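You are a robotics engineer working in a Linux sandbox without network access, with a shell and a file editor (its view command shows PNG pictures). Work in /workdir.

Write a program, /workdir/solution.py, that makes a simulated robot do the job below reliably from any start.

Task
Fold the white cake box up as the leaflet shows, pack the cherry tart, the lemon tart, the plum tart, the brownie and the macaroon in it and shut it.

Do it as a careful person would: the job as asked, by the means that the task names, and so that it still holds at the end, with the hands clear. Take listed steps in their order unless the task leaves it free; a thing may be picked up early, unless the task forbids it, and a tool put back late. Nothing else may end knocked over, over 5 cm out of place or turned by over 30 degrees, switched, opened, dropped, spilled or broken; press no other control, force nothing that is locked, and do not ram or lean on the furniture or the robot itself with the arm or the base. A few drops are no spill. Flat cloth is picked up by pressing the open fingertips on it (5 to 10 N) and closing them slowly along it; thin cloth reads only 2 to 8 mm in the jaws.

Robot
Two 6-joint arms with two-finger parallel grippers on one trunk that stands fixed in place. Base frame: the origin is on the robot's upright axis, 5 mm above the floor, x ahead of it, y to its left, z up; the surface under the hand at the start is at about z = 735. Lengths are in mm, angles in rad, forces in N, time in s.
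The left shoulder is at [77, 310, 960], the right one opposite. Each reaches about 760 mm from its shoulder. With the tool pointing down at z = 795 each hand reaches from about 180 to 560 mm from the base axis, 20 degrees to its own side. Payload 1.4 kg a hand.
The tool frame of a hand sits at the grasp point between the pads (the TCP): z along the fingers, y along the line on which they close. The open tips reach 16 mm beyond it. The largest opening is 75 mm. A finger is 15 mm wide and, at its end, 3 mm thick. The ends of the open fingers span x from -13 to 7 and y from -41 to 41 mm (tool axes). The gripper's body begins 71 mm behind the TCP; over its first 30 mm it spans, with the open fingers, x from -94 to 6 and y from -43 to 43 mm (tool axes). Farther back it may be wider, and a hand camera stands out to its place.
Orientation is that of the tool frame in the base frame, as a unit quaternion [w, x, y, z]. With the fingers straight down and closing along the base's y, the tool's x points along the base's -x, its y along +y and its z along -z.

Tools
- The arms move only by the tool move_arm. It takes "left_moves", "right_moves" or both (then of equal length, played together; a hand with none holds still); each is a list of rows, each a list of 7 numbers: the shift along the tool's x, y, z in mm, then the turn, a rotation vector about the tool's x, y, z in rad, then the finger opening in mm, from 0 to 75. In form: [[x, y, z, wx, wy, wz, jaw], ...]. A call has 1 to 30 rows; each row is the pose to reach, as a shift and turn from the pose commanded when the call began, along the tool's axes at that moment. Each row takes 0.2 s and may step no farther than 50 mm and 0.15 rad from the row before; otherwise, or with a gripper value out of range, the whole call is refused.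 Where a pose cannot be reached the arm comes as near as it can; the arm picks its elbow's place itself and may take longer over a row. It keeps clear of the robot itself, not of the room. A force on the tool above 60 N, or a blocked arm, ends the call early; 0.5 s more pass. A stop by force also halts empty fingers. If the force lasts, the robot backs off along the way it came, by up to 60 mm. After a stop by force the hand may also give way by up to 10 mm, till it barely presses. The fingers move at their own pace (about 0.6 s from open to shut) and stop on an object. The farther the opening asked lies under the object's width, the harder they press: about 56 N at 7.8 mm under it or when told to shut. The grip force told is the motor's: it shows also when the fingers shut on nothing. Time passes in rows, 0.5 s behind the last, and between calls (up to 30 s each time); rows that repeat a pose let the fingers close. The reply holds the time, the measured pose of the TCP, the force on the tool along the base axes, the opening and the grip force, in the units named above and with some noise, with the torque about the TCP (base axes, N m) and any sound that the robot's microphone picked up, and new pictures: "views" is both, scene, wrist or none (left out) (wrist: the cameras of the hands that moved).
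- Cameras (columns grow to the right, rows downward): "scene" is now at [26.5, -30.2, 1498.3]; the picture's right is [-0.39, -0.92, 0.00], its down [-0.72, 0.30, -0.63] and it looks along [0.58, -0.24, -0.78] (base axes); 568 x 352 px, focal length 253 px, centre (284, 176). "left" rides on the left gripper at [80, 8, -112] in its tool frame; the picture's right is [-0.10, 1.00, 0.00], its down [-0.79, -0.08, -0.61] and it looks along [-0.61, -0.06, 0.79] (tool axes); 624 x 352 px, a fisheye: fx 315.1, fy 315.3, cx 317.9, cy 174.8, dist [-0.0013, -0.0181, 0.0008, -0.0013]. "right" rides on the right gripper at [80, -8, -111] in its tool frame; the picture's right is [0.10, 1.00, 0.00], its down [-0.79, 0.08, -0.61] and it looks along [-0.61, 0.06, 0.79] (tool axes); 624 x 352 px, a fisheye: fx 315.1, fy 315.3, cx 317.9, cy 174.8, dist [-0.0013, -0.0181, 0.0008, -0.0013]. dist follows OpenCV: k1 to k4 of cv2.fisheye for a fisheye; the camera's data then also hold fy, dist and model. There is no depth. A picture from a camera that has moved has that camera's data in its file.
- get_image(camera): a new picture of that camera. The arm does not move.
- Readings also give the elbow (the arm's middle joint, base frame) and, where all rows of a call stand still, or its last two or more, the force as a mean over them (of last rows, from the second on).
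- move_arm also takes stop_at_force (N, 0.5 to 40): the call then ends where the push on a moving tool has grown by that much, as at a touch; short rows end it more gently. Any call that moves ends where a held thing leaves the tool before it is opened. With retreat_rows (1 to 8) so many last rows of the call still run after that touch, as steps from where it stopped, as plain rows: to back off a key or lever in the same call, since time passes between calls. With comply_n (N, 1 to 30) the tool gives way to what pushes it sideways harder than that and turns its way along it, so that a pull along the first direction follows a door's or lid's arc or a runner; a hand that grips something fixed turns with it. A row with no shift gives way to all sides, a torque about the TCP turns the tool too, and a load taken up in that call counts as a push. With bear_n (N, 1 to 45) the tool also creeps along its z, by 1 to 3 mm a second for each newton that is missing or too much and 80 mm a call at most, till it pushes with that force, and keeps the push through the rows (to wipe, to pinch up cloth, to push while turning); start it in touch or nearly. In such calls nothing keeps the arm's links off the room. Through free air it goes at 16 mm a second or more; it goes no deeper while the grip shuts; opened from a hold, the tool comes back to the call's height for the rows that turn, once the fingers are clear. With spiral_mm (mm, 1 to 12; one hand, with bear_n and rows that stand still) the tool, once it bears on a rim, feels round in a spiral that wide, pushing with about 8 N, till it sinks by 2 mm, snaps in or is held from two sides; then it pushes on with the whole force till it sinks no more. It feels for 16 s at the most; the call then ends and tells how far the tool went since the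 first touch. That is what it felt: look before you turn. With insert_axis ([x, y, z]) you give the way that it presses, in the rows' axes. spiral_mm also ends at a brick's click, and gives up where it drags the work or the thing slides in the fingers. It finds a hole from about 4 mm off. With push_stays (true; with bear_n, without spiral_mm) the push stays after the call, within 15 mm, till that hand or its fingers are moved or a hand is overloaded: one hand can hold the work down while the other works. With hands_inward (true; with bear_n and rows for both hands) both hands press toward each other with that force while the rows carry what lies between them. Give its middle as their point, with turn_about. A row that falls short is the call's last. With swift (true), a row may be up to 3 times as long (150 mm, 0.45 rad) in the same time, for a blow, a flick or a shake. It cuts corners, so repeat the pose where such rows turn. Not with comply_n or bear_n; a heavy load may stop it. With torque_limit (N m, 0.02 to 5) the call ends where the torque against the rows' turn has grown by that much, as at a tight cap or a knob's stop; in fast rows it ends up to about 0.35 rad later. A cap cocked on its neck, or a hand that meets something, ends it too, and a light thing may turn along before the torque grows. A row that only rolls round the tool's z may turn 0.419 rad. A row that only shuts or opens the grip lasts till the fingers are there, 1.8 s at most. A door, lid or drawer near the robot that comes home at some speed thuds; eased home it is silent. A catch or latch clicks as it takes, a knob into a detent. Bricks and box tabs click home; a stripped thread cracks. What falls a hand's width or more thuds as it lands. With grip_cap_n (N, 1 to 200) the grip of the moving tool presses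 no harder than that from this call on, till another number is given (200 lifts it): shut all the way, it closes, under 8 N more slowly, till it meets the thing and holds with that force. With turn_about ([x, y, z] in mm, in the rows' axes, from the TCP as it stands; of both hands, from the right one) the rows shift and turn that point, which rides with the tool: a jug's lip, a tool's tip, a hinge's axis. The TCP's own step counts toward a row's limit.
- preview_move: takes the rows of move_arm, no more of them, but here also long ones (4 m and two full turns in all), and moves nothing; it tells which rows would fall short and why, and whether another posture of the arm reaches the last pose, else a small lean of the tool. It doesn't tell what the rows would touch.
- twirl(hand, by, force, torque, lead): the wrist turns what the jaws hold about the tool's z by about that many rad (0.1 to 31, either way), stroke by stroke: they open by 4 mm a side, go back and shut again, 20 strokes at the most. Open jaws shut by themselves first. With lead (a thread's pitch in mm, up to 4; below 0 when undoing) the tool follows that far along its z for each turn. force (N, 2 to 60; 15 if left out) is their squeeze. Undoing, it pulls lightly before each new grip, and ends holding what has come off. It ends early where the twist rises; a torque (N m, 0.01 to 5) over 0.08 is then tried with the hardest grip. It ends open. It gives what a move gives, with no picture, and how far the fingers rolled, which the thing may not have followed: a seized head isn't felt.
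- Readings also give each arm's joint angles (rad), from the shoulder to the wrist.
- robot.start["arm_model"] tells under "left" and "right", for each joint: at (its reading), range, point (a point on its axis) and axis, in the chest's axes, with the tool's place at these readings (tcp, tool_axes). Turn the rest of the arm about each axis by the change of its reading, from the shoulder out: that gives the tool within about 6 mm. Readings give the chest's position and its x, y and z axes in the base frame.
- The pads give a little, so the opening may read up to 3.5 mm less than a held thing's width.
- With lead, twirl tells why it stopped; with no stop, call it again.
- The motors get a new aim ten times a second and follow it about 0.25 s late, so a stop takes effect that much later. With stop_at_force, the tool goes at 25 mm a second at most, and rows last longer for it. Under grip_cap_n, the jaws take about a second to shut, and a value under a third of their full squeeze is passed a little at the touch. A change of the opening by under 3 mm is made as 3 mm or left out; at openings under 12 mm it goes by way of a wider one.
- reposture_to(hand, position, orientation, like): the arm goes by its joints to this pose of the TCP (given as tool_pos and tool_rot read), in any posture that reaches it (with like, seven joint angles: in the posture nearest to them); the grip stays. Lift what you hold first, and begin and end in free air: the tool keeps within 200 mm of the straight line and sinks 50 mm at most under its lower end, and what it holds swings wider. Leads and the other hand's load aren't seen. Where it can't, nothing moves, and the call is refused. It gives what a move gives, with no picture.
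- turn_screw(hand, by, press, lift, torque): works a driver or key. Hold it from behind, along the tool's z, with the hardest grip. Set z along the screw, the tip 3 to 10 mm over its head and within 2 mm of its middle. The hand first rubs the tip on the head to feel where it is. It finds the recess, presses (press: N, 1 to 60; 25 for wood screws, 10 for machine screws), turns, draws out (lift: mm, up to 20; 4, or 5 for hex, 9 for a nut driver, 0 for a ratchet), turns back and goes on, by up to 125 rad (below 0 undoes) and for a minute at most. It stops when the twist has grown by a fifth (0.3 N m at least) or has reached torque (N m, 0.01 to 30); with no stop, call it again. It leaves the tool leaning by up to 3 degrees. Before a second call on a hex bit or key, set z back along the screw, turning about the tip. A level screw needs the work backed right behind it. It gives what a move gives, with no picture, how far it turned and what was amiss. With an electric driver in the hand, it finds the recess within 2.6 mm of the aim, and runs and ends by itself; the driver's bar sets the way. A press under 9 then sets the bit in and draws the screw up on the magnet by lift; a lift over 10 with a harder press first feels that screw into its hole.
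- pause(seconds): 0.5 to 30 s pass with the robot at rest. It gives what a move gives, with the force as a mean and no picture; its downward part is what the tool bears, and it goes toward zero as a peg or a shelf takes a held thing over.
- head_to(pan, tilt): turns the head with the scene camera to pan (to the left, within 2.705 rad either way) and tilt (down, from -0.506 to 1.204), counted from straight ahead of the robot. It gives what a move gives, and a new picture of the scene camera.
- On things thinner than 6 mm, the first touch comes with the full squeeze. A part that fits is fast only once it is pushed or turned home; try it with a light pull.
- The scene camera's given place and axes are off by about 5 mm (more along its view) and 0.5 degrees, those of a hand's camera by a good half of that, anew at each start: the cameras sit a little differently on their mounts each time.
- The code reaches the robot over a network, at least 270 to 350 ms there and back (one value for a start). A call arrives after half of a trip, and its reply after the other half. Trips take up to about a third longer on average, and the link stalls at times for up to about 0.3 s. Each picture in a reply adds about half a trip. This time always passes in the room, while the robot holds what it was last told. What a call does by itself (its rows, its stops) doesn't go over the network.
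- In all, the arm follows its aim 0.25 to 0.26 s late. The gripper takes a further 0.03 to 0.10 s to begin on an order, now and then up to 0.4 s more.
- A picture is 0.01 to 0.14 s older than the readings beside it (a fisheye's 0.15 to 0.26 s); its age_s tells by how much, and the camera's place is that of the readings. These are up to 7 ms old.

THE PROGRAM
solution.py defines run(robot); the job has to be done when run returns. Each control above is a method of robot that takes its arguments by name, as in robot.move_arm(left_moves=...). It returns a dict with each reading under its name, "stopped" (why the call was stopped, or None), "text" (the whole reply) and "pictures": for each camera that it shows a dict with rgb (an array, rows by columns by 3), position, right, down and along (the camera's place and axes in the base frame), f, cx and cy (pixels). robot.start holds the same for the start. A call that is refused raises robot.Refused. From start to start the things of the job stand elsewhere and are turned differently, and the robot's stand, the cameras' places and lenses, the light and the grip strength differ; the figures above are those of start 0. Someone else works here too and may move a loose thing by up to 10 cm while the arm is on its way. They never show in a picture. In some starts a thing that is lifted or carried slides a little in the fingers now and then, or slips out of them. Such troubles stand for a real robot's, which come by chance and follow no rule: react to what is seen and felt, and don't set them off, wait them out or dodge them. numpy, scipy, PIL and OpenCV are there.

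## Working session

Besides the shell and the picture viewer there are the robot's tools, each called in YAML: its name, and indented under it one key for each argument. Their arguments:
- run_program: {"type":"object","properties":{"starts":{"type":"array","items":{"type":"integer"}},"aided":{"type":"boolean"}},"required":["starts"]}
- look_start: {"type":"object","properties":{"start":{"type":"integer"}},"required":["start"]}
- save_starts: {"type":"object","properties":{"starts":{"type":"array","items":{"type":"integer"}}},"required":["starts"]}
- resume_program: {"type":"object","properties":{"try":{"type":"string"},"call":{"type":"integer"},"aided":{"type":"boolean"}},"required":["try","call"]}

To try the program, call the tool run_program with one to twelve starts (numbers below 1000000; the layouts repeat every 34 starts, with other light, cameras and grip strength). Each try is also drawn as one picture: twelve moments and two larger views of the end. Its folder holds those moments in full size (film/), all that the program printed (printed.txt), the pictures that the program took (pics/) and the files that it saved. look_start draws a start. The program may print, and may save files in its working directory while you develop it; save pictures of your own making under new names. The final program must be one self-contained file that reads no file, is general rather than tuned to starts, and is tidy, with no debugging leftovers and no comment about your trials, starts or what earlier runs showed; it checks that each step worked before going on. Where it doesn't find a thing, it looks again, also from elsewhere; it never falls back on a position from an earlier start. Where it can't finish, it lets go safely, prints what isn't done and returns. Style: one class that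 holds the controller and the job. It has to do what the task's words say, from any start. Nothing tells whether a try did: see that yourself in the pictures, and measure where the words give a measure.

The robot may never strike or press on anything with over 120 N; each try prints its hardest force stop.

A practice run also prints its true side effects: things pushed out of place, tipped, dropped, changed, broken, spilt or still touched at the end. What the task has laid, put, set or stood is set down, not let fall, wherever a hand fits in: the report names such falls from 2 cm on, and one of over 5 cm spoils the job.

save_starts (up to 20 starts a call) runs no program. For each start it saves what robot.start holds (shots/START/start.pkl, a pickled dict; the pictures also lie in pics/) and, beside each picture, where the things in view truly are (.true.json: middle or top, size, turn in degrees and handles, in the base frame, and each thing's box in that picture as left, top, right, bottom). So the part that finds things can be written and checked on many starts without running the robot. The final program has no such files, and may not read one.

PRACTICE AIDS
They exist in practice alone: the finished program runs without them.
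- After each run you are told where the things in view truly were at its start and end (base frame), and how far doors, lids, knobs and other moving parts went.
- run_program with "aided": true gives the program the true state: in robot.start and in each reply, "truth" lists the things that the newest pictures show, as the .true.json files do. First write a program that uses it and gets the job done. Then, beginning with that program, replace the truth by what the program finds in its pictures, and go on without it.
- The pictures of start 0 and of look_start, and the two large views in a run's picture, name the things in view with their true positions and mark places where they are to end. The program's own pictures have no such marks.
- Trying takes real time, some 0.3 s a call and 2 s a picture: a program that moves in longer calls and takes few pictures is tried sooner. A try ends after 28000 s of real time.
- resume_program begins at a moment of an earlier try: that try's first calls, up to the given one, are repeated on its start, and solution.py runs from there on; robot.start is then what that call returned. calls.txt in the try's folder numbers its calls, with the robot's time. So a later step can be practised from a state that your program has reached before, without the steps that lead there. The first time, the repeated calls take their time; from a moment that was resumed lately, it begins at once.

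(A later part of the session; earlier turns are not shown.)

View /tmp/a.png

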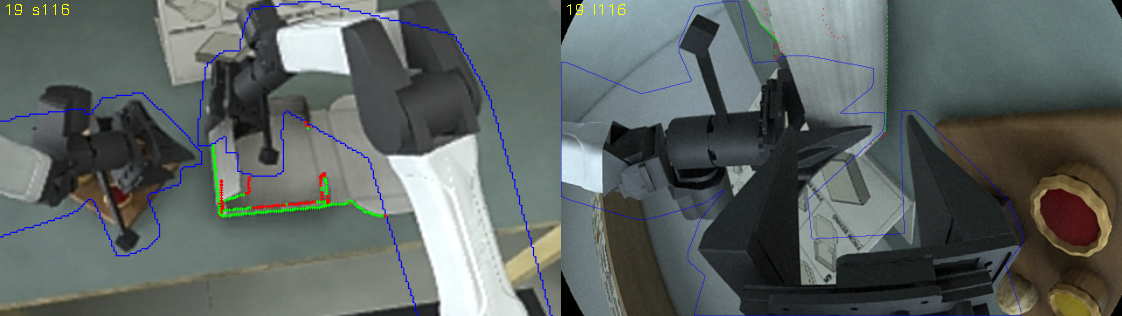

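```bash
cd /workdir; wc -l dev/p*.py dev/dbg.py; cat dev/p0_head.py
```

```text
   306 dev/p0_head.py
   319 dev/p1_arm.py
   284 dev/p2_see.py
    98 dev/p3_survey.py
   409 dev/p4_fold.py
   164 dev/p5_plan.py
   198 dev/p6_pack.py
   109 dev/p7_shut.py
    66 dev/p8_job.py
    20 dev/pd.py
    43 dev/pd2.py
    17 dev/pd3.py
   104 dev/dbg.py
  2137 total
"""Folds the cake box as its leaflet shows, packs the five pastries in it and shuts it.

Lengths are in mm and poses are 4x4 matrices. The box frame has its origin on the table under the
middle of the box's floor, u towards the box's right side, v towards its back and z up.
"""
import re
from collections import namedtuple
from contextlib import suppress
from functools import partial
from itertools import product

import cv2
import numpy as np
from scipy.spatial import ConvexHull
from scipy.spatial.distance import cdist
from scipy.spatial.transform import Rotation

HANDS = ('left', 'right')
OTHER = {'left': 'right', 'right': 'left'}
UP = np.array([0., 0., 1.])


def rotation(vector):
    return cv2.Rodrigues(np.asarray(vector, float))[0]


def rotvec(matrix):
    return Rotation.from_matrix(matrix).as_rotvec()


def unit(v):
    v = np.asarray(v, float)
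    return v / (np.linalg.norm(v, axis=-1, keepdims=True) + 1e-12)


def about(axis, degrees):
    return rotation(unit(axis) * np.radians(degrees))


def pose(R=np.eye(3), p=(0, 0, 0)):
    M = np.eye(4)
    M[:3, :3], M[:3, 3] = R, p
    return M


def inverse(M):
    return pose(M[:3, :3].T, -M[:3, :3].T @ M[:3, 3])


def apply(M, points):
    return np.asarray(points, float) @ M[:3, :3].T + M[:3, 3]


def nudged(M, twist):
    """The pose shifted by twist[:3] and turned on the spot by twist[3:]."""
    return pose(rotation(twist[3:]) @ M[:3, :3], M[:3, 3] + twist[:3])


def gap(A, B):
    """The twist that nudges pose A into pose B."""
    return np.r_[B[:3, 3] - A[:3, 3], rotvec(B[:3, :3] @ A[:3, :3].T)]


def inside(polygon, points):
    a = np.asarray(polygon, float)
    b = np.roll(a, -1, 0)
    x, y = points[:, 0, None], points[:, 1, None]
    cross = (b[:, 0] - a[:, 0]) * (y - a[:, 1]) / (b[:, 1] - a[:, 1] + 1e-12) + a[:, 0]
    return (((a[:, 1] > y) != (b[:, 1] > y)) & (x < cross)).sum(1) % 2 == 1


def project(picture, points):
    """Pixels of points that are given in the camera's own frame."""
    x, y, z = points[..., 0], points[..., 1], points[..., 2]
    if picture.get('model') == 'fisheye':
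        r = np.hypot(x, y) + 1e-9
        angle = np.arctan2(r, z)
        scale = angle * np.polyval([*picture['dist'][::-1], 1], np.minimum(angle, 1.4) ** 2) / r
    else:
        scale = 1 / np.maximum(z, 1.)
    return np.stack([picture['cx'] + picture['f'] * scale * x,
                     picture['cy'] + picture.get('fy', picture['f']) * scale * y], -1)


def rays(picture, pixels):
    """Unit rays through pixels, in the camera's own frame."""
    pixels = np.asarray(pixels, float)
    x = (pixels[..., 0] - picture['cx']) / picture['f']
    y = (pixels[..., 1] - picture['cy']) / picture.get('fy', picture['f'])
    if picture.get('model') != 'fisheye':
        return unit(np.stack([x, y, np.ones_like(x)], -1))
    angle = r = np.hypot(x, y) + 1e-9
    for _ in range(6):
        angle = r / np.polyval([*picture['dist'][::-1], 1], angle ** 2)
    return np.stack([np.sin(angle) * x / r, np.sin(angle) * y / r, np.cos(angle)], -1)


def sample(image, pixels):
    pixels = np.asarray(pixels, np.float32)
    return cv2.remap(image, pixels[..., 0], pixels[..., 1], cv2.INTER_LINEAR, borderMode=cv2.BORDER_REPLICATE)


def corners(low, high):
    return np.array([[x, y, z] for x in (low[0], high[0]) for y in (low[1], high[1]) for z in (low[2], high[2])], float)


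def filled(vertices):
    """Points along the edges of a convex body."""
    pairs = np.unique(np.sort(ConvexHull(vertices).simplices[:, [[0, 1], [1, 2], [2, 0]]].reshape(-1, 2)), axis=0)
    return np.unique(np.vstack([np.linspace(a, b, int(np.linalg.norm(b - a) / 18) + 2) for a, b in vertices[pairs]]), axis=0)


def finer(path, parts):
    """The path with each leg cut into parts."""
    path = np.array(path, float)
    return np.vstack([path[:1], *np.linspace(path[:-1], path[1:], parts + 1, axis=1)[:, 1:]])


def polar(radius, degrees):
    return radius * np.array([np.cos(np.radians(degrees)), np.sin(np.radians(degrees))])


def wrapped(radians):
    return (radians + np.pi) % (2 * np.pi) - np.pi


# A grid of places (x, y) on and around the table, CELL apart.
CELL = 4.
GRID = np.stack(np.meshgrid(np.arange(0, 1100, CELL), np.arange(-900, 760, CELL), indexing='ij'), -1)


def cells(points):
    """Column and row of places in the grid."""
    return (np.asarray(points)[..., 1::-1] - GRID[0, 0, ::-1]) / CELL


def disc(radius):
    return cv2.getStructuringElement(cv2.MORPH_ELLIPSE, (2 * radius + 1,) * 2)


def grown(mask, radius):
    return cv2.dilate(mask.astype(np.uint8), disc(radius)) > 0


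def opened(mask, radius):
    return grown(~grown(~mask, radius), radius)


def depth(mask):
    """For each cell of the grid how far it lies inside the mask."""
    inner, outer = (cv2.distanceTransform(part.astype(np.uint8), cv2.DIST_L2, 5) for part in (mask, ~mask))
    return CELL * (inner - outer)


def largest_patch(mask):
    count, labels = cv2.connectedComponents(mask.astype(np.uint8))
    return mask & (labels == np.bincount(labels.ravel(), mask.ravel(), count).argmax())


def convex(mask):
    if not mask.any():
        return mask
    return cv2.fillConvexPoly(mask.astype(np.uint8), cv2.convexHull(np.argwhere(mask)[:, ::-1].astype(np.int32)), 1) > 0


def beyond_edge(score):
    """The cells beyond the straight line that cuts the most negative score off the near side of the grid."""
    def cut(degrees):
        steps = ((GRID @ polar(1, degrees) + 900) / CELL).astype(int)
        total = np.cumsum(np.bincount(steps.ravel(), score.ravel()))
        return total.min(), steps > total.argmin()

    return min(map(cut, range(-50, 51)), key=lambda option: option[0])[1]


def blank_panels():
    """name: (parent, point on the crease, direction away from the crease, outline), on the flat blank."""
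    def both(half):
        return half + [(-u, v) for u, v in half[::-1]]

    panels = {
        'floor': (None, None, None, both([(96.5, -86.5), (96.5, 86.5)])),
        'front': ('floor', (0, -86.5), (0, -1), both([(97.7, -127.7), (97.7, -86.5)])),
        'top': ('front', (0, -127.7), (0, -1), both([(93.7, -134.5), (93.7, -127.7)])),
        'inner': ('top', (0, -134.5), (0, -1), both([(37.5, -173.4), (37.5, -176.1), (72, -176.1), (72, -173.4),
                                                     (91.7, -173.4), (93, -134.5)])),
        'back': ('floor', (0, 86.5), (0, 1), both([(96.5, 86.5), (96.5, 127.5)])),
        'lid': ('back', (0, 127.5), (0, 1), both([(92.3, 127.5), (92.3, 290.5)])),
        'flap': ('lid', (0, 290.5), (0, 1), both([(86.2, 290.5), (75.2, 323.5)]))}
    for name, s in (('R', 1), ('L', -1)):
        def mirrored(points):
            return [(s * u, v) for u, v in points][::s]

        panels['side' + name] = ('floor', (s * 96.5, 0), (s, 0), mirrored(
            [(96.5, -83.2), (137.5, -83.2), (137.5, 83.2), (96.5, 83.2)]))
        panels['fear' + name] = ('side' + name, (s * 117, -83.2), (0, -1), mirrored(
            [(99.8, -135.3), (124.3, -135.3), (135.4, -117.5), (135.4, -83.2), (99.8, -83.2)]))
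        panels['bear' + name] = ('side' + name, (s * 117, 83.2), (0, 1), mirrored(
            [(99.5, 83.2), (135.4, 83.2), (135.4, 112.7), (124.3, 130.8), (99.5, 130.8)]))
        panels['wing' + name] = ('lid', (s * 92.3, 209), (s, 0), mirrored(
            [(92.3, 132), (102, 135.8), (111, 145.2), (118.3, 155.8), (124.8, 170), (124.8, 271), (92.3, 284)]))
    return panels


CARD = 3.
PANELS = blank_panels()
NAMES = list(PANELS)
LENGTH = {name: ((np.array(outline) - point) @ away).max() for name, (_, point, away, outline) in PANELS.items() if point}
LENGTH['inner'] = 39.
SLOTS = [[(s * 36.5, -77.6), (s * 72.8, -77.6), (s * 72.8, -81.4), (s * 36.5, -81.4)][::s] for s in (1, -1)]


def turned_body(*rings, sides=16):
    """Points round a body, from its rings (radius, height)."""
    return np.array([[*polar(radius, (k + .5) * 360 / sides), z] for radius, z in rings for k in range(sides)])


# For each pastry its width, its body and the part of it that shows its own colour.
Pastry = namedtuple('Pastry', 'width body face')
TART = Pastry(46, turned_body((19, 0), (23, 20)), turned_body((17, 20)))
PASTRIES = {'cherry tart': TART, 'lemon tart': TART, 'plum tart': TART,
            'brownie': Pastry(40, *[turned_body((28, 0), (28, 24), sides=4)] * 2),
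            'macaroon': Pastry(42, *[turned_body((20, 0), (21, 6), (18, 16), (10, 23), (1, 25))] * 2)}

# The thickness of their board, the height at which they are carried, and places (u, v) for them in the box.
BOARD, CARRY = 12., 62.
BERTHS = [(-49, 38), (-49, -32), (49, 38), (49, -32), (0, 3), (0, 44), (0, -38), (-56, 3), (56, 3)]

# Colours against the white card's, as logarithms of red to green, green to blue and brightness: means and spreads.
COLOURS = {'cherry tart': ((1.1, 0, -1.2), (.3, .27, .35)),
           'lemon tart': ((.19, 1.2, -.5), (.06, .27, .35)),
           'plum tart': ((.48, -.4, -1.1), (.15, .25, .35)),
           'brownie': ((.25, .1, -1.15), (.05, .06, .35)),
           'macaroon': ((.13, .24, -.1), (.045, .05, .3)),
           'crust': ((.23, .48, -.4), (.05, .1, .35)),
           'board': ((.29, .33, -.75), (.055, .09, .35)),
           'table': ((-.25, .1, -.7), (.12, .08, .45)),
           'grey': ((0, 0, -.5), (.04, .05, .7))}
IN_GLARE = {'cherry tart': ('plum tart', 'brownie'), 'plum tart': ('brownie',), 'lemon tart': ('macaroon',)}

# The right arm at zero angles, from the chest; the left one is its mirror image.
AXIS_POINTS = np.array([[60, -300, 0], [80, -300, 0], [80, -300, 264], [20, -300, 509], [20, -300, 583],
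                        [20, -300, 583]], float)
AXES = np.array([[0, 0, 1], [0, 1, 0], [0, 1, 0], [0, 1, 0], [1, 0, 0], [0, 1, 0]], float)
TOOL = pose(about([1, 0, 0], -90), [64, -133.7, 583])
MIRROR = {'right': np.eye(4), 'left': np.diag([1., -1, 1, 1])}
SHOULDER = {hand: apply(MIRROR[hand], AXIS_POINTS[0]) for hand in HANDS}
SPAN = np.array([[-2.58, -1.53, .3, -1.535, .04, -2.055], [3.01, 2.05, 3.05, 1.535, 3.1, 2.055]])
STIFFNESS = np.array([68, 68, 68, 8.5, 8.5, 8.5]) * 1000
MOST_GIVE = .35
JOINT_LAG = np.array([.005, .011, .010, .008, .008, .008])

# In the tool frame: one finger with the jaws shut, the rest of the hand, and the end of the fingers.
FINGER = np.array([[6.5, 0, 16], [6.5, 2.5, 16], [-5.5, 0, 16], [-5.5, 2.5, 16], [7, 0, -66], [7, 25, -66],
                   [7, 25, -50], [7, 8, -12], [-56, 0, -36], [-56, 20, -40], [-94, 0, -55], [-94, 25, -55]], float)
BODY = [corners((-94, -45, -100), (7, 45, -62)), corners((-78, -34, -190), (-10, 34, -100)),
        corners((-10, -22, -126), (95, 22, -98))]
FILLED = [filled(part) for part in [FINGER] + BODY]
TIP = np.array([.5, 0, 16])

# A waypoint: true pose, jaw opening, the push to exert there (force and moment) and speed in mm a second.
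Way = namedtuple('Way', 'pose jaw push speed', defaults=(None, np.zeros(6), None))

# How a hand stands to a crease: which way round, where along it, and how far it leans to its camera's side.
Stance = namedtuple('Stance', 'hand flip along pitch')

# How a hand presses on the card: where in the box frame, with what heading, and how far it leans to its camera's side.
Hold = namedtuple('Hold', 'hand u v heading pitch')

# How a hand holds a pastry: the place of its foot, the way the fingers point, how far they lean and fall short of its middle.
Grasp = namedtuple('Grasp', 'x y z heading pitch short')

# A stroke presses this hard (N), draws with this share of that and rolls this far. A crease keeps the share SET of what
# it was bent beyond FLEX. A flap counts as flat below FLAT, and its edge slides on a finger beyond STEEP (degrees).
PRESS, DRAW, TILT, SET, FLEX, FLAT, STEEP = 24., .24, 32., .62, 14., 8., 96.

# For each kind of flap the angle to bend it to, and the angle at which it has to rest afterwards.
FOLDS = {'side': (163, 77), 'top': (135, 52), 'front': (84, 26), 'wing': (158, 80), 'flap': (112, 48)}

# Angles and spreads of the creases that the locked front wall holds.
LOCKED = {'front': (89, 1), 'top': (81, 1), 'inner': (98, 1), 'sideR': (88.5, 1), 'sideL': (88.5, 1), 'fearR': (90, 1), 'fearL': (90, 1)}

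# Angles from which to start looking for a panel that hangs on another one of unknown angle.
GUESSES = {'inner': (0, 30, 57, 99), 'lid': (0, 15, 30, 45, 60, 95)}

# Room to spare for a hand: no more than AMPLE is looked for, and with less than ENOUGH the box is moved.
AMPLE, ENOUGH = 20., 4.

# Where the hands wait, and the place of the box (x, y, yaw) at which both arms reach best round it.
PARKED = {hand: Way(pose(np.diag([-1., 1, -1]), [250, y, 1000]), 75.) for hand, y in zip(HANDS, (480, -480))}
WORKPLACE = np.array([415, -75, np.radians(185)])

# A step of the job and the creases that it bends: plan() gives its room and how the hands stand, do() takes the latter.
Step = namedtuple('Step', 'what creases plan do')

# Layout of the filter's state: the box's pose, each arm's joint offsets and remaining pose error,
# the scene camera's pose error and the angles of the creases (degrees).
BOX, PLACE = slice(0, 6), [0, 1, 5]
OFFSETS = {'left': slice(6, 12), 'right': slice(18, 24)}
SLACK = {'left': slice(12, 18), 'right': slice(24, 30), 'scene': slice(30, 36)}
CREASE = {name: 35 + i for i, name in enumerate(NAMES) if i}
SLACK_SD = np.array([1.5, 1.5, 1.5, .006, .006, .006])


class Trouble(Exception):
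    """A step that could not be done."""
```

```bash
cd /workdir; cat dev/p4_fold.py
```

```text
    # ------------------------------------------------------------------ placing fingers at a crease

    def crease(self, name, along=0.):
        """A frame on the underside of a panel's crease: x along it, y away from the parent, z up from the parent."""
        parent, point, away, _ = PANELS[name]
        R = np.array([[away[1], -away[0], 0], [*away, 0], UP]).T
        return self.box() @ self.panel_poses()[parent] @ pose(R, [*point, 0]) @ pose(p=[along, 0, 0])

    @staticmethod
    def fingertip(frame, stance, point, tilt, jaw, force=(0, 0), offset=0.):
        """The end of the fingers at a point (out, up) from a crease, exerting a force (out, up) there.

        The jaws close across the crease, and the tilt raises the outer finger. The offset tells how far
        outward from the middle of the jaws the point lies.
        """
        R = about([1, 0, 0], tilt)
        point, force = np.array([stance.along, *point]), frame[:3, 1:3] @ force
        M = (frame @ pose(R @ about([0, 1, 0], -stance.flip * stance.pitch), point + .1 * abs(stance.pitch) * R[:, 2])
             @ pose(np.diag([-stance.flip, stance.flip, -1.]), [0, -offset, 0]) @ pose(p=-TIP))
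        return Way(M, float(np.clip(jaw, 0, 75)), np.r_[force, np.cross(apply(frame, point) - M[:3, 3], force)])

    def astride(self, frame, stance, inset, tilt, jaw, height=0., press=0., draw=0.):
        """The inner fingertip on the card inside a crease, the outer one beyond it. The hand draws inward with a share of its press."""
        return self.fingertip(frame, stance, (-inset - 2.5, CARD + height), tilt, jaw, (-draw * press, -press), -jaw / 2 - 2.5)

    @staticmethod
    def stances(hands, alongs, pitches):
        """All stances of these kinds, those from early in each list first."""
        stances = [Stance(*kind) for kind in product(hands, (1, -1), alongs, pitches)]
        return sorted(stances, key=lambda s: 3 * hands.index(s.hand) + .7 * alongs.index(s.along) + 2 * pitches.index(s.pitch))

    def hover(self, hand, make):
        """Brings a hand to the waypoint that make() gives and looks, till the box is seen to have stayed."""
        for _ in range(4):
            way = make()
            self.see(self.travel(hand, way.pose, way.jaw, hold=2, views='both', grip=200))
            if np.linalg.norm(gap(way.pose, make().pose) * [1, 1, .3, 100, 100, 100]) < 15:
                return
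        raise Trouble('the box keeps moving')

    # ------------------------------------------------------------------ bending a flap against a braced finger

    def profile(self, name):
        """Length and angle of a flap out to the corner that a finger takes; how far out and up the flap reaches."""
        poses = self.panel_poses()
        to_crease = inverse(self.crease(name)) @ self.box()
        chain = {'top': ('top', 'inner'), 'front': ('front', 'top', 'inner')}.get(name, (name,))
        ends = [apply(to_crease @ poses[part], [*(np.add(PANELS[part][1], LENGTH[part] * np.array(PANELS[part][2]))), CARD / 2])
                for part in chain]
        y, z = ends[int(name == 'top' or name == 'front' and self.angle(name) < FLAT)][1:] - [0, CARD / 2]
        return np.hypot(y, z), np.degrees(np.arctan2(z, y)), max(0., *(end[1] for end in ends)), max(end[2] for end in ends)

    @staticmethod
    def stroke(length, inset, start, target):
        """Tilts, jaw openings and flap angles of a stroke.

        The hand first rolls the flap up without sliding on its edge; if the flap is then steep enough
        to slide, the jaws close on to the target.
        """
        def edge(angle, tilt):
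            """The opening at which the outer finger touches the flap, and how far up the finger its edge lies."""
            root = polar(CARD / 2, angle - 90 - tilt) + polar(inset + 2.5, -tilt) + polar(CARD / 2, -90 - tilt)
            end = root + polar(length, angle - tilt)
            at_tip = root[0] + (end[0] - root[0]) * np.clip(-root[1] / (end[1] - root[1] + 1e-9), 0, 1)
            return max(end[0], at_tip if angle > 90 else 0) - 2.5, end[1]

        first = -np.degrees(np.arctan2(CARD, length + inset + 6)) if start < FLAT else 0.
        path, angle, grip = [], start, edge(start, first)[1]
        for tilt in np.linspace(first, TILT, 9):
            while angle < min(target, 88 + tilt) and edge(angle + .5, tilt)[1] <= grip:
                angle += .5
            path.append((tilt, edge(angle, tilt)[0], angle))
        if angle > STEEP:
            path += [(TILT, edge(step, TILT)[0], step) for step in np.linspace(angle, target, int(abs(target - angle) / 9) + 2)[1:]]
        return path

    def flap_stance(self, name):
        frame, points = self.crease(name), self.obstacles(box=False)

        def room(stance):
            at = partial(self.astride, frame, stance, 36)
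            ways = [self.astride(frame, stance, 22, -4, 75, press=PRESS), at(TILT, 18, press=PRESS),
                    at(TILT, 60, press=PRESS, draw=DRAW * (name != 'front')), at(0, 75, 75)]
            least = self.room(stance.hand, ways, points)
            return least + 12 * (least > 8 and not stance.pitch)

        alongs = {'side': (0, -25, 25, -50, 50), 'wing': (0, -25, 25), 'flap': (0, -25, 25)}.get(name[:4], (0,))
        return self.roomiest(self.stances(('right', 'left'), alongs, (0, 12, 22)), room)

    def side_stance(self, pick):
        """Of the sides still to be folded, the one that pick (max or min) takes by its room."""
        names = sorted(('sideR', 'sideL'), key=self.angle)
        plans = {name: self.flap_stance(name) for name in names[:1 + int(self.angle(names[1]) < 74)]}
        name = pick(sorted(plans, reverse=True), key=lambda each: min(plans[each][0], AMPLE))
        return plans[name][0], (name, plans[name][1])

    def catch_edge(self, hand, pressing, tilt, width, grip):
        """Closes the pressing jaws on a flat flap's edge, anew with another tilt if only one fingertip bore. Returns the tilt."""
        axis = unit(gap(pressing(0, 75).pose, pressing(10, 75).pose)[3:])
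        for _ in range(4):
            way = pressing(tilt, 75)
            self.move(**{hand: [way] * 3 + [way._replace(jaw=width - 11)]}, hold=5, grip=grip)
            if self.reading[hand + '_gripper_width'] > width - 8:
                break
            tilt += 1.2 * np.sign(self.reading[hand + '_moment'] @ axis + .45)
        return tilt

    def bend(self, name, stance, target, misses=0):
        """One stroke on a flap, which stays held. Returns the angle planned and the maker of the waypoints.

        A low flap is lifted by friction on its edge, so the hand draws it inward and pinches harder, the more so after misses.
        The top of the front wall is pinched gently, or the crease next to it would bend in its stead.
        """
        def plan():
            length, start, extent, height = self.profile(name)
            inset = min(48. if name == 'front' else 36., 68 - extent)
            path = self.stroke(length, inset, max(0., start), target + start - self.angle(name))
            at = partial(self.astride, self.crease(name), stance, inset)
            return path, at, at(0, 75, max(height + 20, 58))

        def pressing(*posture):
            ways = [at(*posture, press=press, draw=DRAW * low) for press in np.arange(PRESS, PRESS + 1 + low * min(4 + 3 * misses, 10), 2)]
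            return next((way for way in ways[::-1] if self.off_trunk(hand, way) > 2), ways[0])

        hand, low = stance.hand, self.angle(name) < {'top': FLAT, 'front': -90}.get(name, 18)
        grip = (11 if name == 'top' else 23 if low else 13) * 1.18 ** misses
        if np.linalg.norm(gap(self.goal[hand].pose, plan()[2].pose) * [1, 1, .3, 100, 100, 100]) > 25:
            self.hover(hand, lambda: plan()[2])
        path, at, above = plan()
        tilt = -2.5 - misses % 3 * .7 if low else path[0][0] / 2
        ways = [above, at(tilt, 75, 5), at(tilt, 75, -1)._replace(speed=30), at(tilt, 75, press=PRESS)]
        ways = [way._replace(speed=way.speed or 100) for way in ways]
        if low:
            self.move(**{hand: ways})
            tilt, ways = self.catch_edge(hand, pressing, tilt, path[0][1], grip), []
        _, last_jaw, last_angle = path[-1]
        reached = last_angle - path[0][2] + self.angle(name)
        through = reached > target - 3
        for step, jaw, angle in [(tilt, *path[0][1:])] * (1 if low else 5) + path[1:]:
            pinch = jaw - (15 if low else 9) * (angle < last_angle - 5 or not through)
            ways.append(pressing(step, jaw)._replace(jaw=float(np.clip(pinch, last_jaw * through, 75))))
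        self.move(**{hand: ways}, speed=45, hold=8 if through else 1, grip=grip)
        return reached, at

    def unbend(self, hand, at, height):
        """Lets a bent flap go, rises and takes pictures."""
        jaw = self.reading[hand + '_gripper_width']
        ways = [at(TILT - 4, min(jaw + 15, 75), press=PRESS), at(TILT / 2, min(max(jaw + 15, 65), 75), press=PRESS / 2),
                at(0, 75, press=8), at(0, 75, 3), at(0, 75, height)]
        return self.move(**{hand: ways}, speed=90, hold=2, grip=200, views='both')

    def fold_flap(self, name, stance):
        """Strokes a flap till it is seen to rest steeply enough."""
        target, enough = FOLDS[name.rstrip('RL')]
        self.calibrate(stance.hand)
        self.park(OTHER[stance.hand])
        misses = 0
        for _ in range(12):
            before = self.angle(name)
            if before >= enough or misses > 3:
                break
            reached, at = self.bend(name, stance, target, misses + self.failures * (before < FLAT))
            reply = self.unbend(stance.hand, at, 90 if name == 'front' else 65)
            self.loosen(**{name: (max(before, SET * (min(reached, 145) - FLEX)), 8)})
            self.see(reply, name, highest=self.angle(name) + 16)
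            misses = (misses + 1) * (self.angle(name) < max(before + 2, FLAT))
        if self.angle(name) < enough:
            raise Trouble('a flap springs back too far')

    # ------------------------------------------------------------------ holding the card down

    def holding(self, hold, height=0., press=0.):
        """Both open fingertips on the card, or at a height above it."""
        frame = self.box() @ pose(about(UP, hold.heading), [hold.u, hold.v, CARD])
        return self.fingertip(frame, Stance(hold.hand, -1, 0, hold.pitch), (0, height), 0, 75, (0, -press))

    def hold_down(self, hold):
        at = partial(self.holding, hold)
        self.hover(hold.hand, lambda: at(65))
        self.move(**{hold.hand: [at(65), at(6), at(-1)._replace(speed=30), at(0, PRESS)]}, speed=100, hold=1)

    def lift_off(self, hand):
        """Stops pressing, opens the jaws if they grip, and parks the hand."""
        way, width = self.goal[hand], self.reading[hand + '_gripper_width']
        jaw = min(width + 18, 75.) if width > 3 else way.jaw
        if way.push.any() or jaw > way.jaw + 3:
            self.move(**{hand: [way._replace(jaw=jaw), way._replace(jaw=jaw, push=way.push / 6), Way(way.pose, jaw)]}, hold=1)
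        self.park(hand)

    # ------------------------------------------------------------------ the ears

    def ear_ways(self, name, stance):
        """The back of the inner finger hooks the ear round, the jaws pinch it to its side wall and let it go."""
        side = PANELS[name][0]
        frame, sense = self.crease(side), -np.prod(np.sign(PANELS[name][1]))
        flare = LENGTH[side] * np.cos(np.radians(np.clip(self.angle(side), 75, 90)))

        def at(inner, outer, beyond, height=12):
            return self.astride(frame, stance._replace(along=sense * (83.2 + beyond)), inner, 0, inner + outer, height)

        pinch, end = 6.5 if name.startswith('bear') else 22.5, 52 - .3 * stance.pitch
        path = finer([(-17 - flare, 29 + flare, end), (2 - flare, 10 + flare, end), (16, 10 + flare, end - 6),
                      (28, 10 + flare, end - 21), (33, 9 + flare, 5), (28, 4, -18), (pinch, 1.5, -28)], 3)
        away = finer([path[-1], (30, 2, -24), (52, 2, -20)], 3)
        return (at(*path[0], 62), [at(*point) for point in path],
                [at(*point) for point in away] + [at(52, 16, -20), at(52, 16, -20, 62), at(37, 38, 5, 75)])

    def ear_stances(self, name):
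        """A stance at the ear for one hand, and a hold on the card for the other."""
        points, ways, holds = self.obstacles(box=False), {}, {}
        aside = -45 * np.sign(PANELS[name][1][0])
        places = {'left': (-60, -115) if name.startswith('bear') else (-162,),
                  'right': (190,) if name.startswith('bear') else (60, 115)}
        for hand, heading in zip(HANDS, (-90, 90)):
            options = [Hold(hand, u, v, heading + turn, pitch)
                       for pitch, u, v, turn in product((38, 25), (0, aside), places[hand], (0, -30, 30)) if v > -160 or not turn]
            holds[OTHER[hand]] = options
        alone, chosen = {}, {}

        def hold_room(stance, hold):
            held = self.holding(hold, 0, PRESS)
            if hold not in alone:
                alone[hold] = self.room(hold.hand, [held, self.holding(hold, 65)], points)
            return min(alone[hold], self.room(stance.hand, ways[stance], points, held) - 8) if alone[hold] > 0 else alone[hold]

        def room(stance):
            above, sweep, away = self.ear_ways(name, stance)
            ways[stance] = [away[-3], away[-1], *sweep[::6], above]
            least = self.room(stance.hand, ways[stance], points)
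            if least > 0:
                least, chosen[stance] = self.roomiest(holds[stance.hand], partial(hold_room, stance))
            return least

        least, stance = self.roomiest(self.stances(('right', 'left'), [0], (20, 30, 10)), room)
        return least, (chosen.get(stance), stance)

    def fold_ear(self, name, choice):
        hold, stance = choice
        hand, enough = stance.hand, 85 if name.startswith('bear') else 66
        for each in HANDS:
            self.calibrate(each)
        self.park(hand)
        self.hold_down(hold)
        for _ in range(3):
            if self.angle(name) < enough:
                self.hover(hand, lambda: self.ear_ways(name, stance)[0])
                above, sweep, away = self.ear_ways(name, stance)
                self.move(**{hand: [above] + sweep}, speed=60, hold=5, grip=10)
                reply = self.move(**{hand: away}, speed=80, hold=2, grip=200, views='both')
                self.loosen(**{name: (enough + 8, 8)})
                self.see(reply, PANELS[name][0], name)
        if self.angle(name) < enough:
            raise Trouble('an ear springs back too far')
        self.park(hand)
        self.lift_off(hold.hand)

    # ------------------------------------------------------------------ the front wall

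    def roll_ways(self, stance):
        """With the outer fingertip braced at the front wall's foot, the inner one levels the inner wall and rolls it over."""
        frame = self.crease('front')

        def at(lean, jaw, foot=(4, 0), force=(0, 0)):
            return self.fingertip(frame, stance, foot, -lean, jaw, force, jaw / 2 + 2.5)

        level = [at(62, 60, (32, 8)), at(62, 60, (8, 1)), at(62, 60, force=(-5, -8)),
                 *(at(*point, force=(-12, -12)) for point in finer([(62, 60), (51, 57), (42, 60)], 3)), at(42, 60, force=(-8, -20))]
        path = finer([(42, 60), (35, 54), (30, 47), (26, 39), (22, 31), (17, 23)], 3)
        return at(56, 60, (62, 40)), level, [at(*point, force=(-5, -30)) for point in path]

    def upright(self, stance):
        """The room and the stance for the same hand when it stands upright over the front wall."""
        return self.roomiest([stance._replace(pitch=stance.pitch + more) for more in (0, 8, 16, 24)], lambda option: min(
            self.ease(stance.hand, self.fingertip(self.crease('front'), option, (-4, z), 0, 40)) for z in (4, 70)))

    def roll_stances(self):
        """Stances of the hand that holds the front wall up and of the one that rolls the inner wall over."""
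        frame, points = self.crease('front'), self.obstacles(box=False)

        def room(pair):
            holder, roller = pair
            at = partial(self.astride, frame, holder, 34)
            held = at(TILT + 4, 52, press=PRESS)
            least = self.room(holder.hand, [held, at(0, 75, press=PRESS), at(0, 75, 90)], points)
            if least < 0:
                return least
            above, _, roll = self.roll_ways(roller)
            return min(least, self.room(roller.hand, [above, *roll[::5]], points, held), self.upright(roller)[0])

        return self.roomiest([(holder, roller) for roller in self.stances(['left'], (45, -45), (0, 12, 24))
                              for holder in self.stances(['right'], [-50 * np.sign(roller.along)], (12, 0, 22))], room)

    def roll_down(self, holder, roller):
        """One hand holds the front wall up while the other rolls the inner wall down over the ears, and stays there."""
        hand = roller.hand
        self.park(hand)
        _, held = self.bend('front', holder, FOLDS['front'][0])
        self.loosen(front=(82, 6), fearR=(93, 6), fearL=(93, 6))
        above = self.roll_ways(roller)[0]
        self.see(self.travel(hand, above.pose, above.jaw, hold=2, views='both'), 'front', 'top')
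        if self.angle('front') < 68:
            raise Trouble('the front wall is not held up')
        above, level, roll = self.roll_ways(roller)
        back = partial(self.astride, self.crease('front'), holder, 48, TILT)
        rep(self,'left','front',*WATCH)
        self.move(**{hand: [above] + level}, speed=60, hold=1); rep(self,'left','front',*WATCH)
        self.move(**{holder.hand: [held(TILT, 66, press=PRESS), held(TILT, 66, press=3), held(TILT, 70, 2), back(75, 2),
                                   back(75, press=PRESS), back(60, press=PRESS)]}, speed=50, hold=2, grip=10); rep(self,'left','front',*WATCH)
        for _ in range(3):
            self.move(**{hand: roll}, speed=45, hold=3, grip=40); rep(self,'left','front',*WATCH)
            if self.reading[hand + '_gripper_width'] < roll[-1].jaw + 6:
                break
            self.move(**{hand: roll[::-2] + level[:-3:-1]}, speed=45, hold=3); rep(self,'left','front',*WATCH)
        else:
            self.move(**{hand: level[::-1]}, speed=60)
            raise Trouble('the inner wall jams on the ears')
        self.move(**{hand: [roll[-1]._replace(push=roll[-1].push / 3)],
                     holder.hand: [*[back(75, press=PRESS)] * 3, back(75, press=6), back(75, 4), held(TILT, 75, 70)]}, speed=80); rep(self,'left','front',*WATCH)
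        self.loosen(**LOCKED)
        self.park(holder.hand)

    def squeeze_home(self, stance):
        """The jaws squeeze and rock the double wall till its tabs are over their slots, then ease off and draw them down.

        While they squeeze hard, the fingertips stay well above the inner wall's foot, where they would get caught.
        """
        def at(height, tilt, jaw, press=0., out=-3.4):
            return self.fingertip(frame, stance, (out, height), tilt, jaw, (0, -press))

        hand, frame = stance.hand, self.crease('front')
        self.move(**{hand: [*[at(13, -2, 36, out=-14)] * 4, at(13, -2, 0)]}, speed=70, hold=6, grip=200); rep(self,'left','front',*WATCH)
        for _ in range(3):
            if self.reading[hand + '_gripper_width'] > 9.5:
                rocking = ((-7, 5), (-7, 5), (0, 15), (10, 20), (10, 20), (10, 20), (0, 5))
                self.move(**{hand: [at(13, tilt, 0, press) for tilt, press in rocking]}, speed=45, hold=1); rep(self,'left','front',*WATCH)
        for press in (3, 12, 24):
            if self.clicks < 2:
                self.move(**{hand: [at(13 - press / 3, 1, 0, press)]}, hold=4, grip=1); rep(self,'left','front',*WATCH)
        ways = [*[at(7, 0, 0)] * 2, *[at(9, 0, 40)] * 4, at(70, 0, 40)]
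        self.see(self.move(**{hand: ways}, speed=80, hold=2, grip=9, views='both'), 'front', 'inner'); rep(self,'left','front',*WATCH)

    def double_wall(self, pair):
        """Rolls the inner wall down, if it is not, and locks its tabs in the floor."""
        def over(height):
            return self.fingertip(self.crease('front'), stance, (-12, height), 0, 50)

        holder, roller = pair
        stance = self.upright(roller)[1]
        if self.clicks < 2:
            if self.angle('front') + self.angle('top') + self.angle('inner') > 245:
                self.park(holder.hand)
                self.hover(roller.hand, lambda: over(70))
                self.move(**{roller.hand: [over(70), over(13)]}, speed=80)
            else:
                self.roll_down(holder, roller)
            self.squeeze_home(stance)
        if self.clicks < 2:
            raise Trouble('the tabs did not click home')
        self.loosen(**LOCKED)
        self.rims = self.rim_points(locked=True)

    # ------------------------------------------------------------------ the back wall

    def raise_ways(self, wing, stance):
        """A hand takes the lid by a wing, swings it up about the back crease, lets it back to where it rests and leaves."""
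        hinge, frame = self.crease('back'), self.crease(wing)

        def at(angle, lift=0., jaw=0., height=11.):
            swung = hinge @ pose(about([1, 0, 0], max(0., angle - self.angle('back')))) @ inverse(hinge) @ frame
            return self.fingertip(swung, stance, (0, height), 0, jaw, (0, lift))

        swing = finer([(0, 0), (12, 7), (28, 7), (56, 4), (85, 4), (85, 4), (60, 2), (35, 0)], 3)
        return [at(0, 0, 40, 62), at(0, 0, 40), *[at(0)] * 5], [at(*point) for point in swing], [*[at(35, 0, 36)] * 4, at(35, 0, 36, 70)]

    def raise_stances(self):
        """A hold on the floor for the left hand, and a wing with a stance at it for the right one."""
        points, chosen = self.obstacles(box=False), {}

        def room(option):
            take, swing, leave = self.raise_ways(*option)
            least = self.room('right', [take[0], *swing[::6], leave[-1]], points)
            if least > 0:
                aside = -30 * np.sign(PANELS[option[0]][1][0])
                holds = [Hold('left', aside, v, heading, pitch) for v in (40, 25) for pitch in (30, 38) for heading in (-90, -60, -120)]
                own, chosen[option] = self.roomiest(holds, lambda hold: self.room(
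                    'left', [self.holding(hold, 0, PRESS)], points, swing[12]) if self.ease('left', self.holding(hold, 65)) > 0 else -1)
                least = min(least, own)
            return least

        options = [(wing, Stance('right', flip, 9 * side, flip * side * backward))
                   for backward in (33, 24) for wing, side in (('wingR', 1), ('wingL', -1)) for flip in (1, -1)]
        least, option = self.roomiest(options, room)
        return least, (chosen.get(option), option)

    def raise_back(self, choice):
        hold, option = choice
        self.park('right')
        self.hold_down(hold)
        self.hover('right', lambda: self.raise_ways(*option)[0][0])
        take, swing, leave = self.raise_ways(*option)
        self.move(right=take + swing, speed=60, grip=30)
        reply = self.move(right=leave, speed=80, hold=2, grip=200, views='both')
        self.loosen(back=(35, 8))
        self.see(reply, 'back')
        if self.angle('back') + self.angle('lid') < 27:
            raise Trouble('the back wall did not come up')
        self.park('right')
        self.lift_off('left')
```

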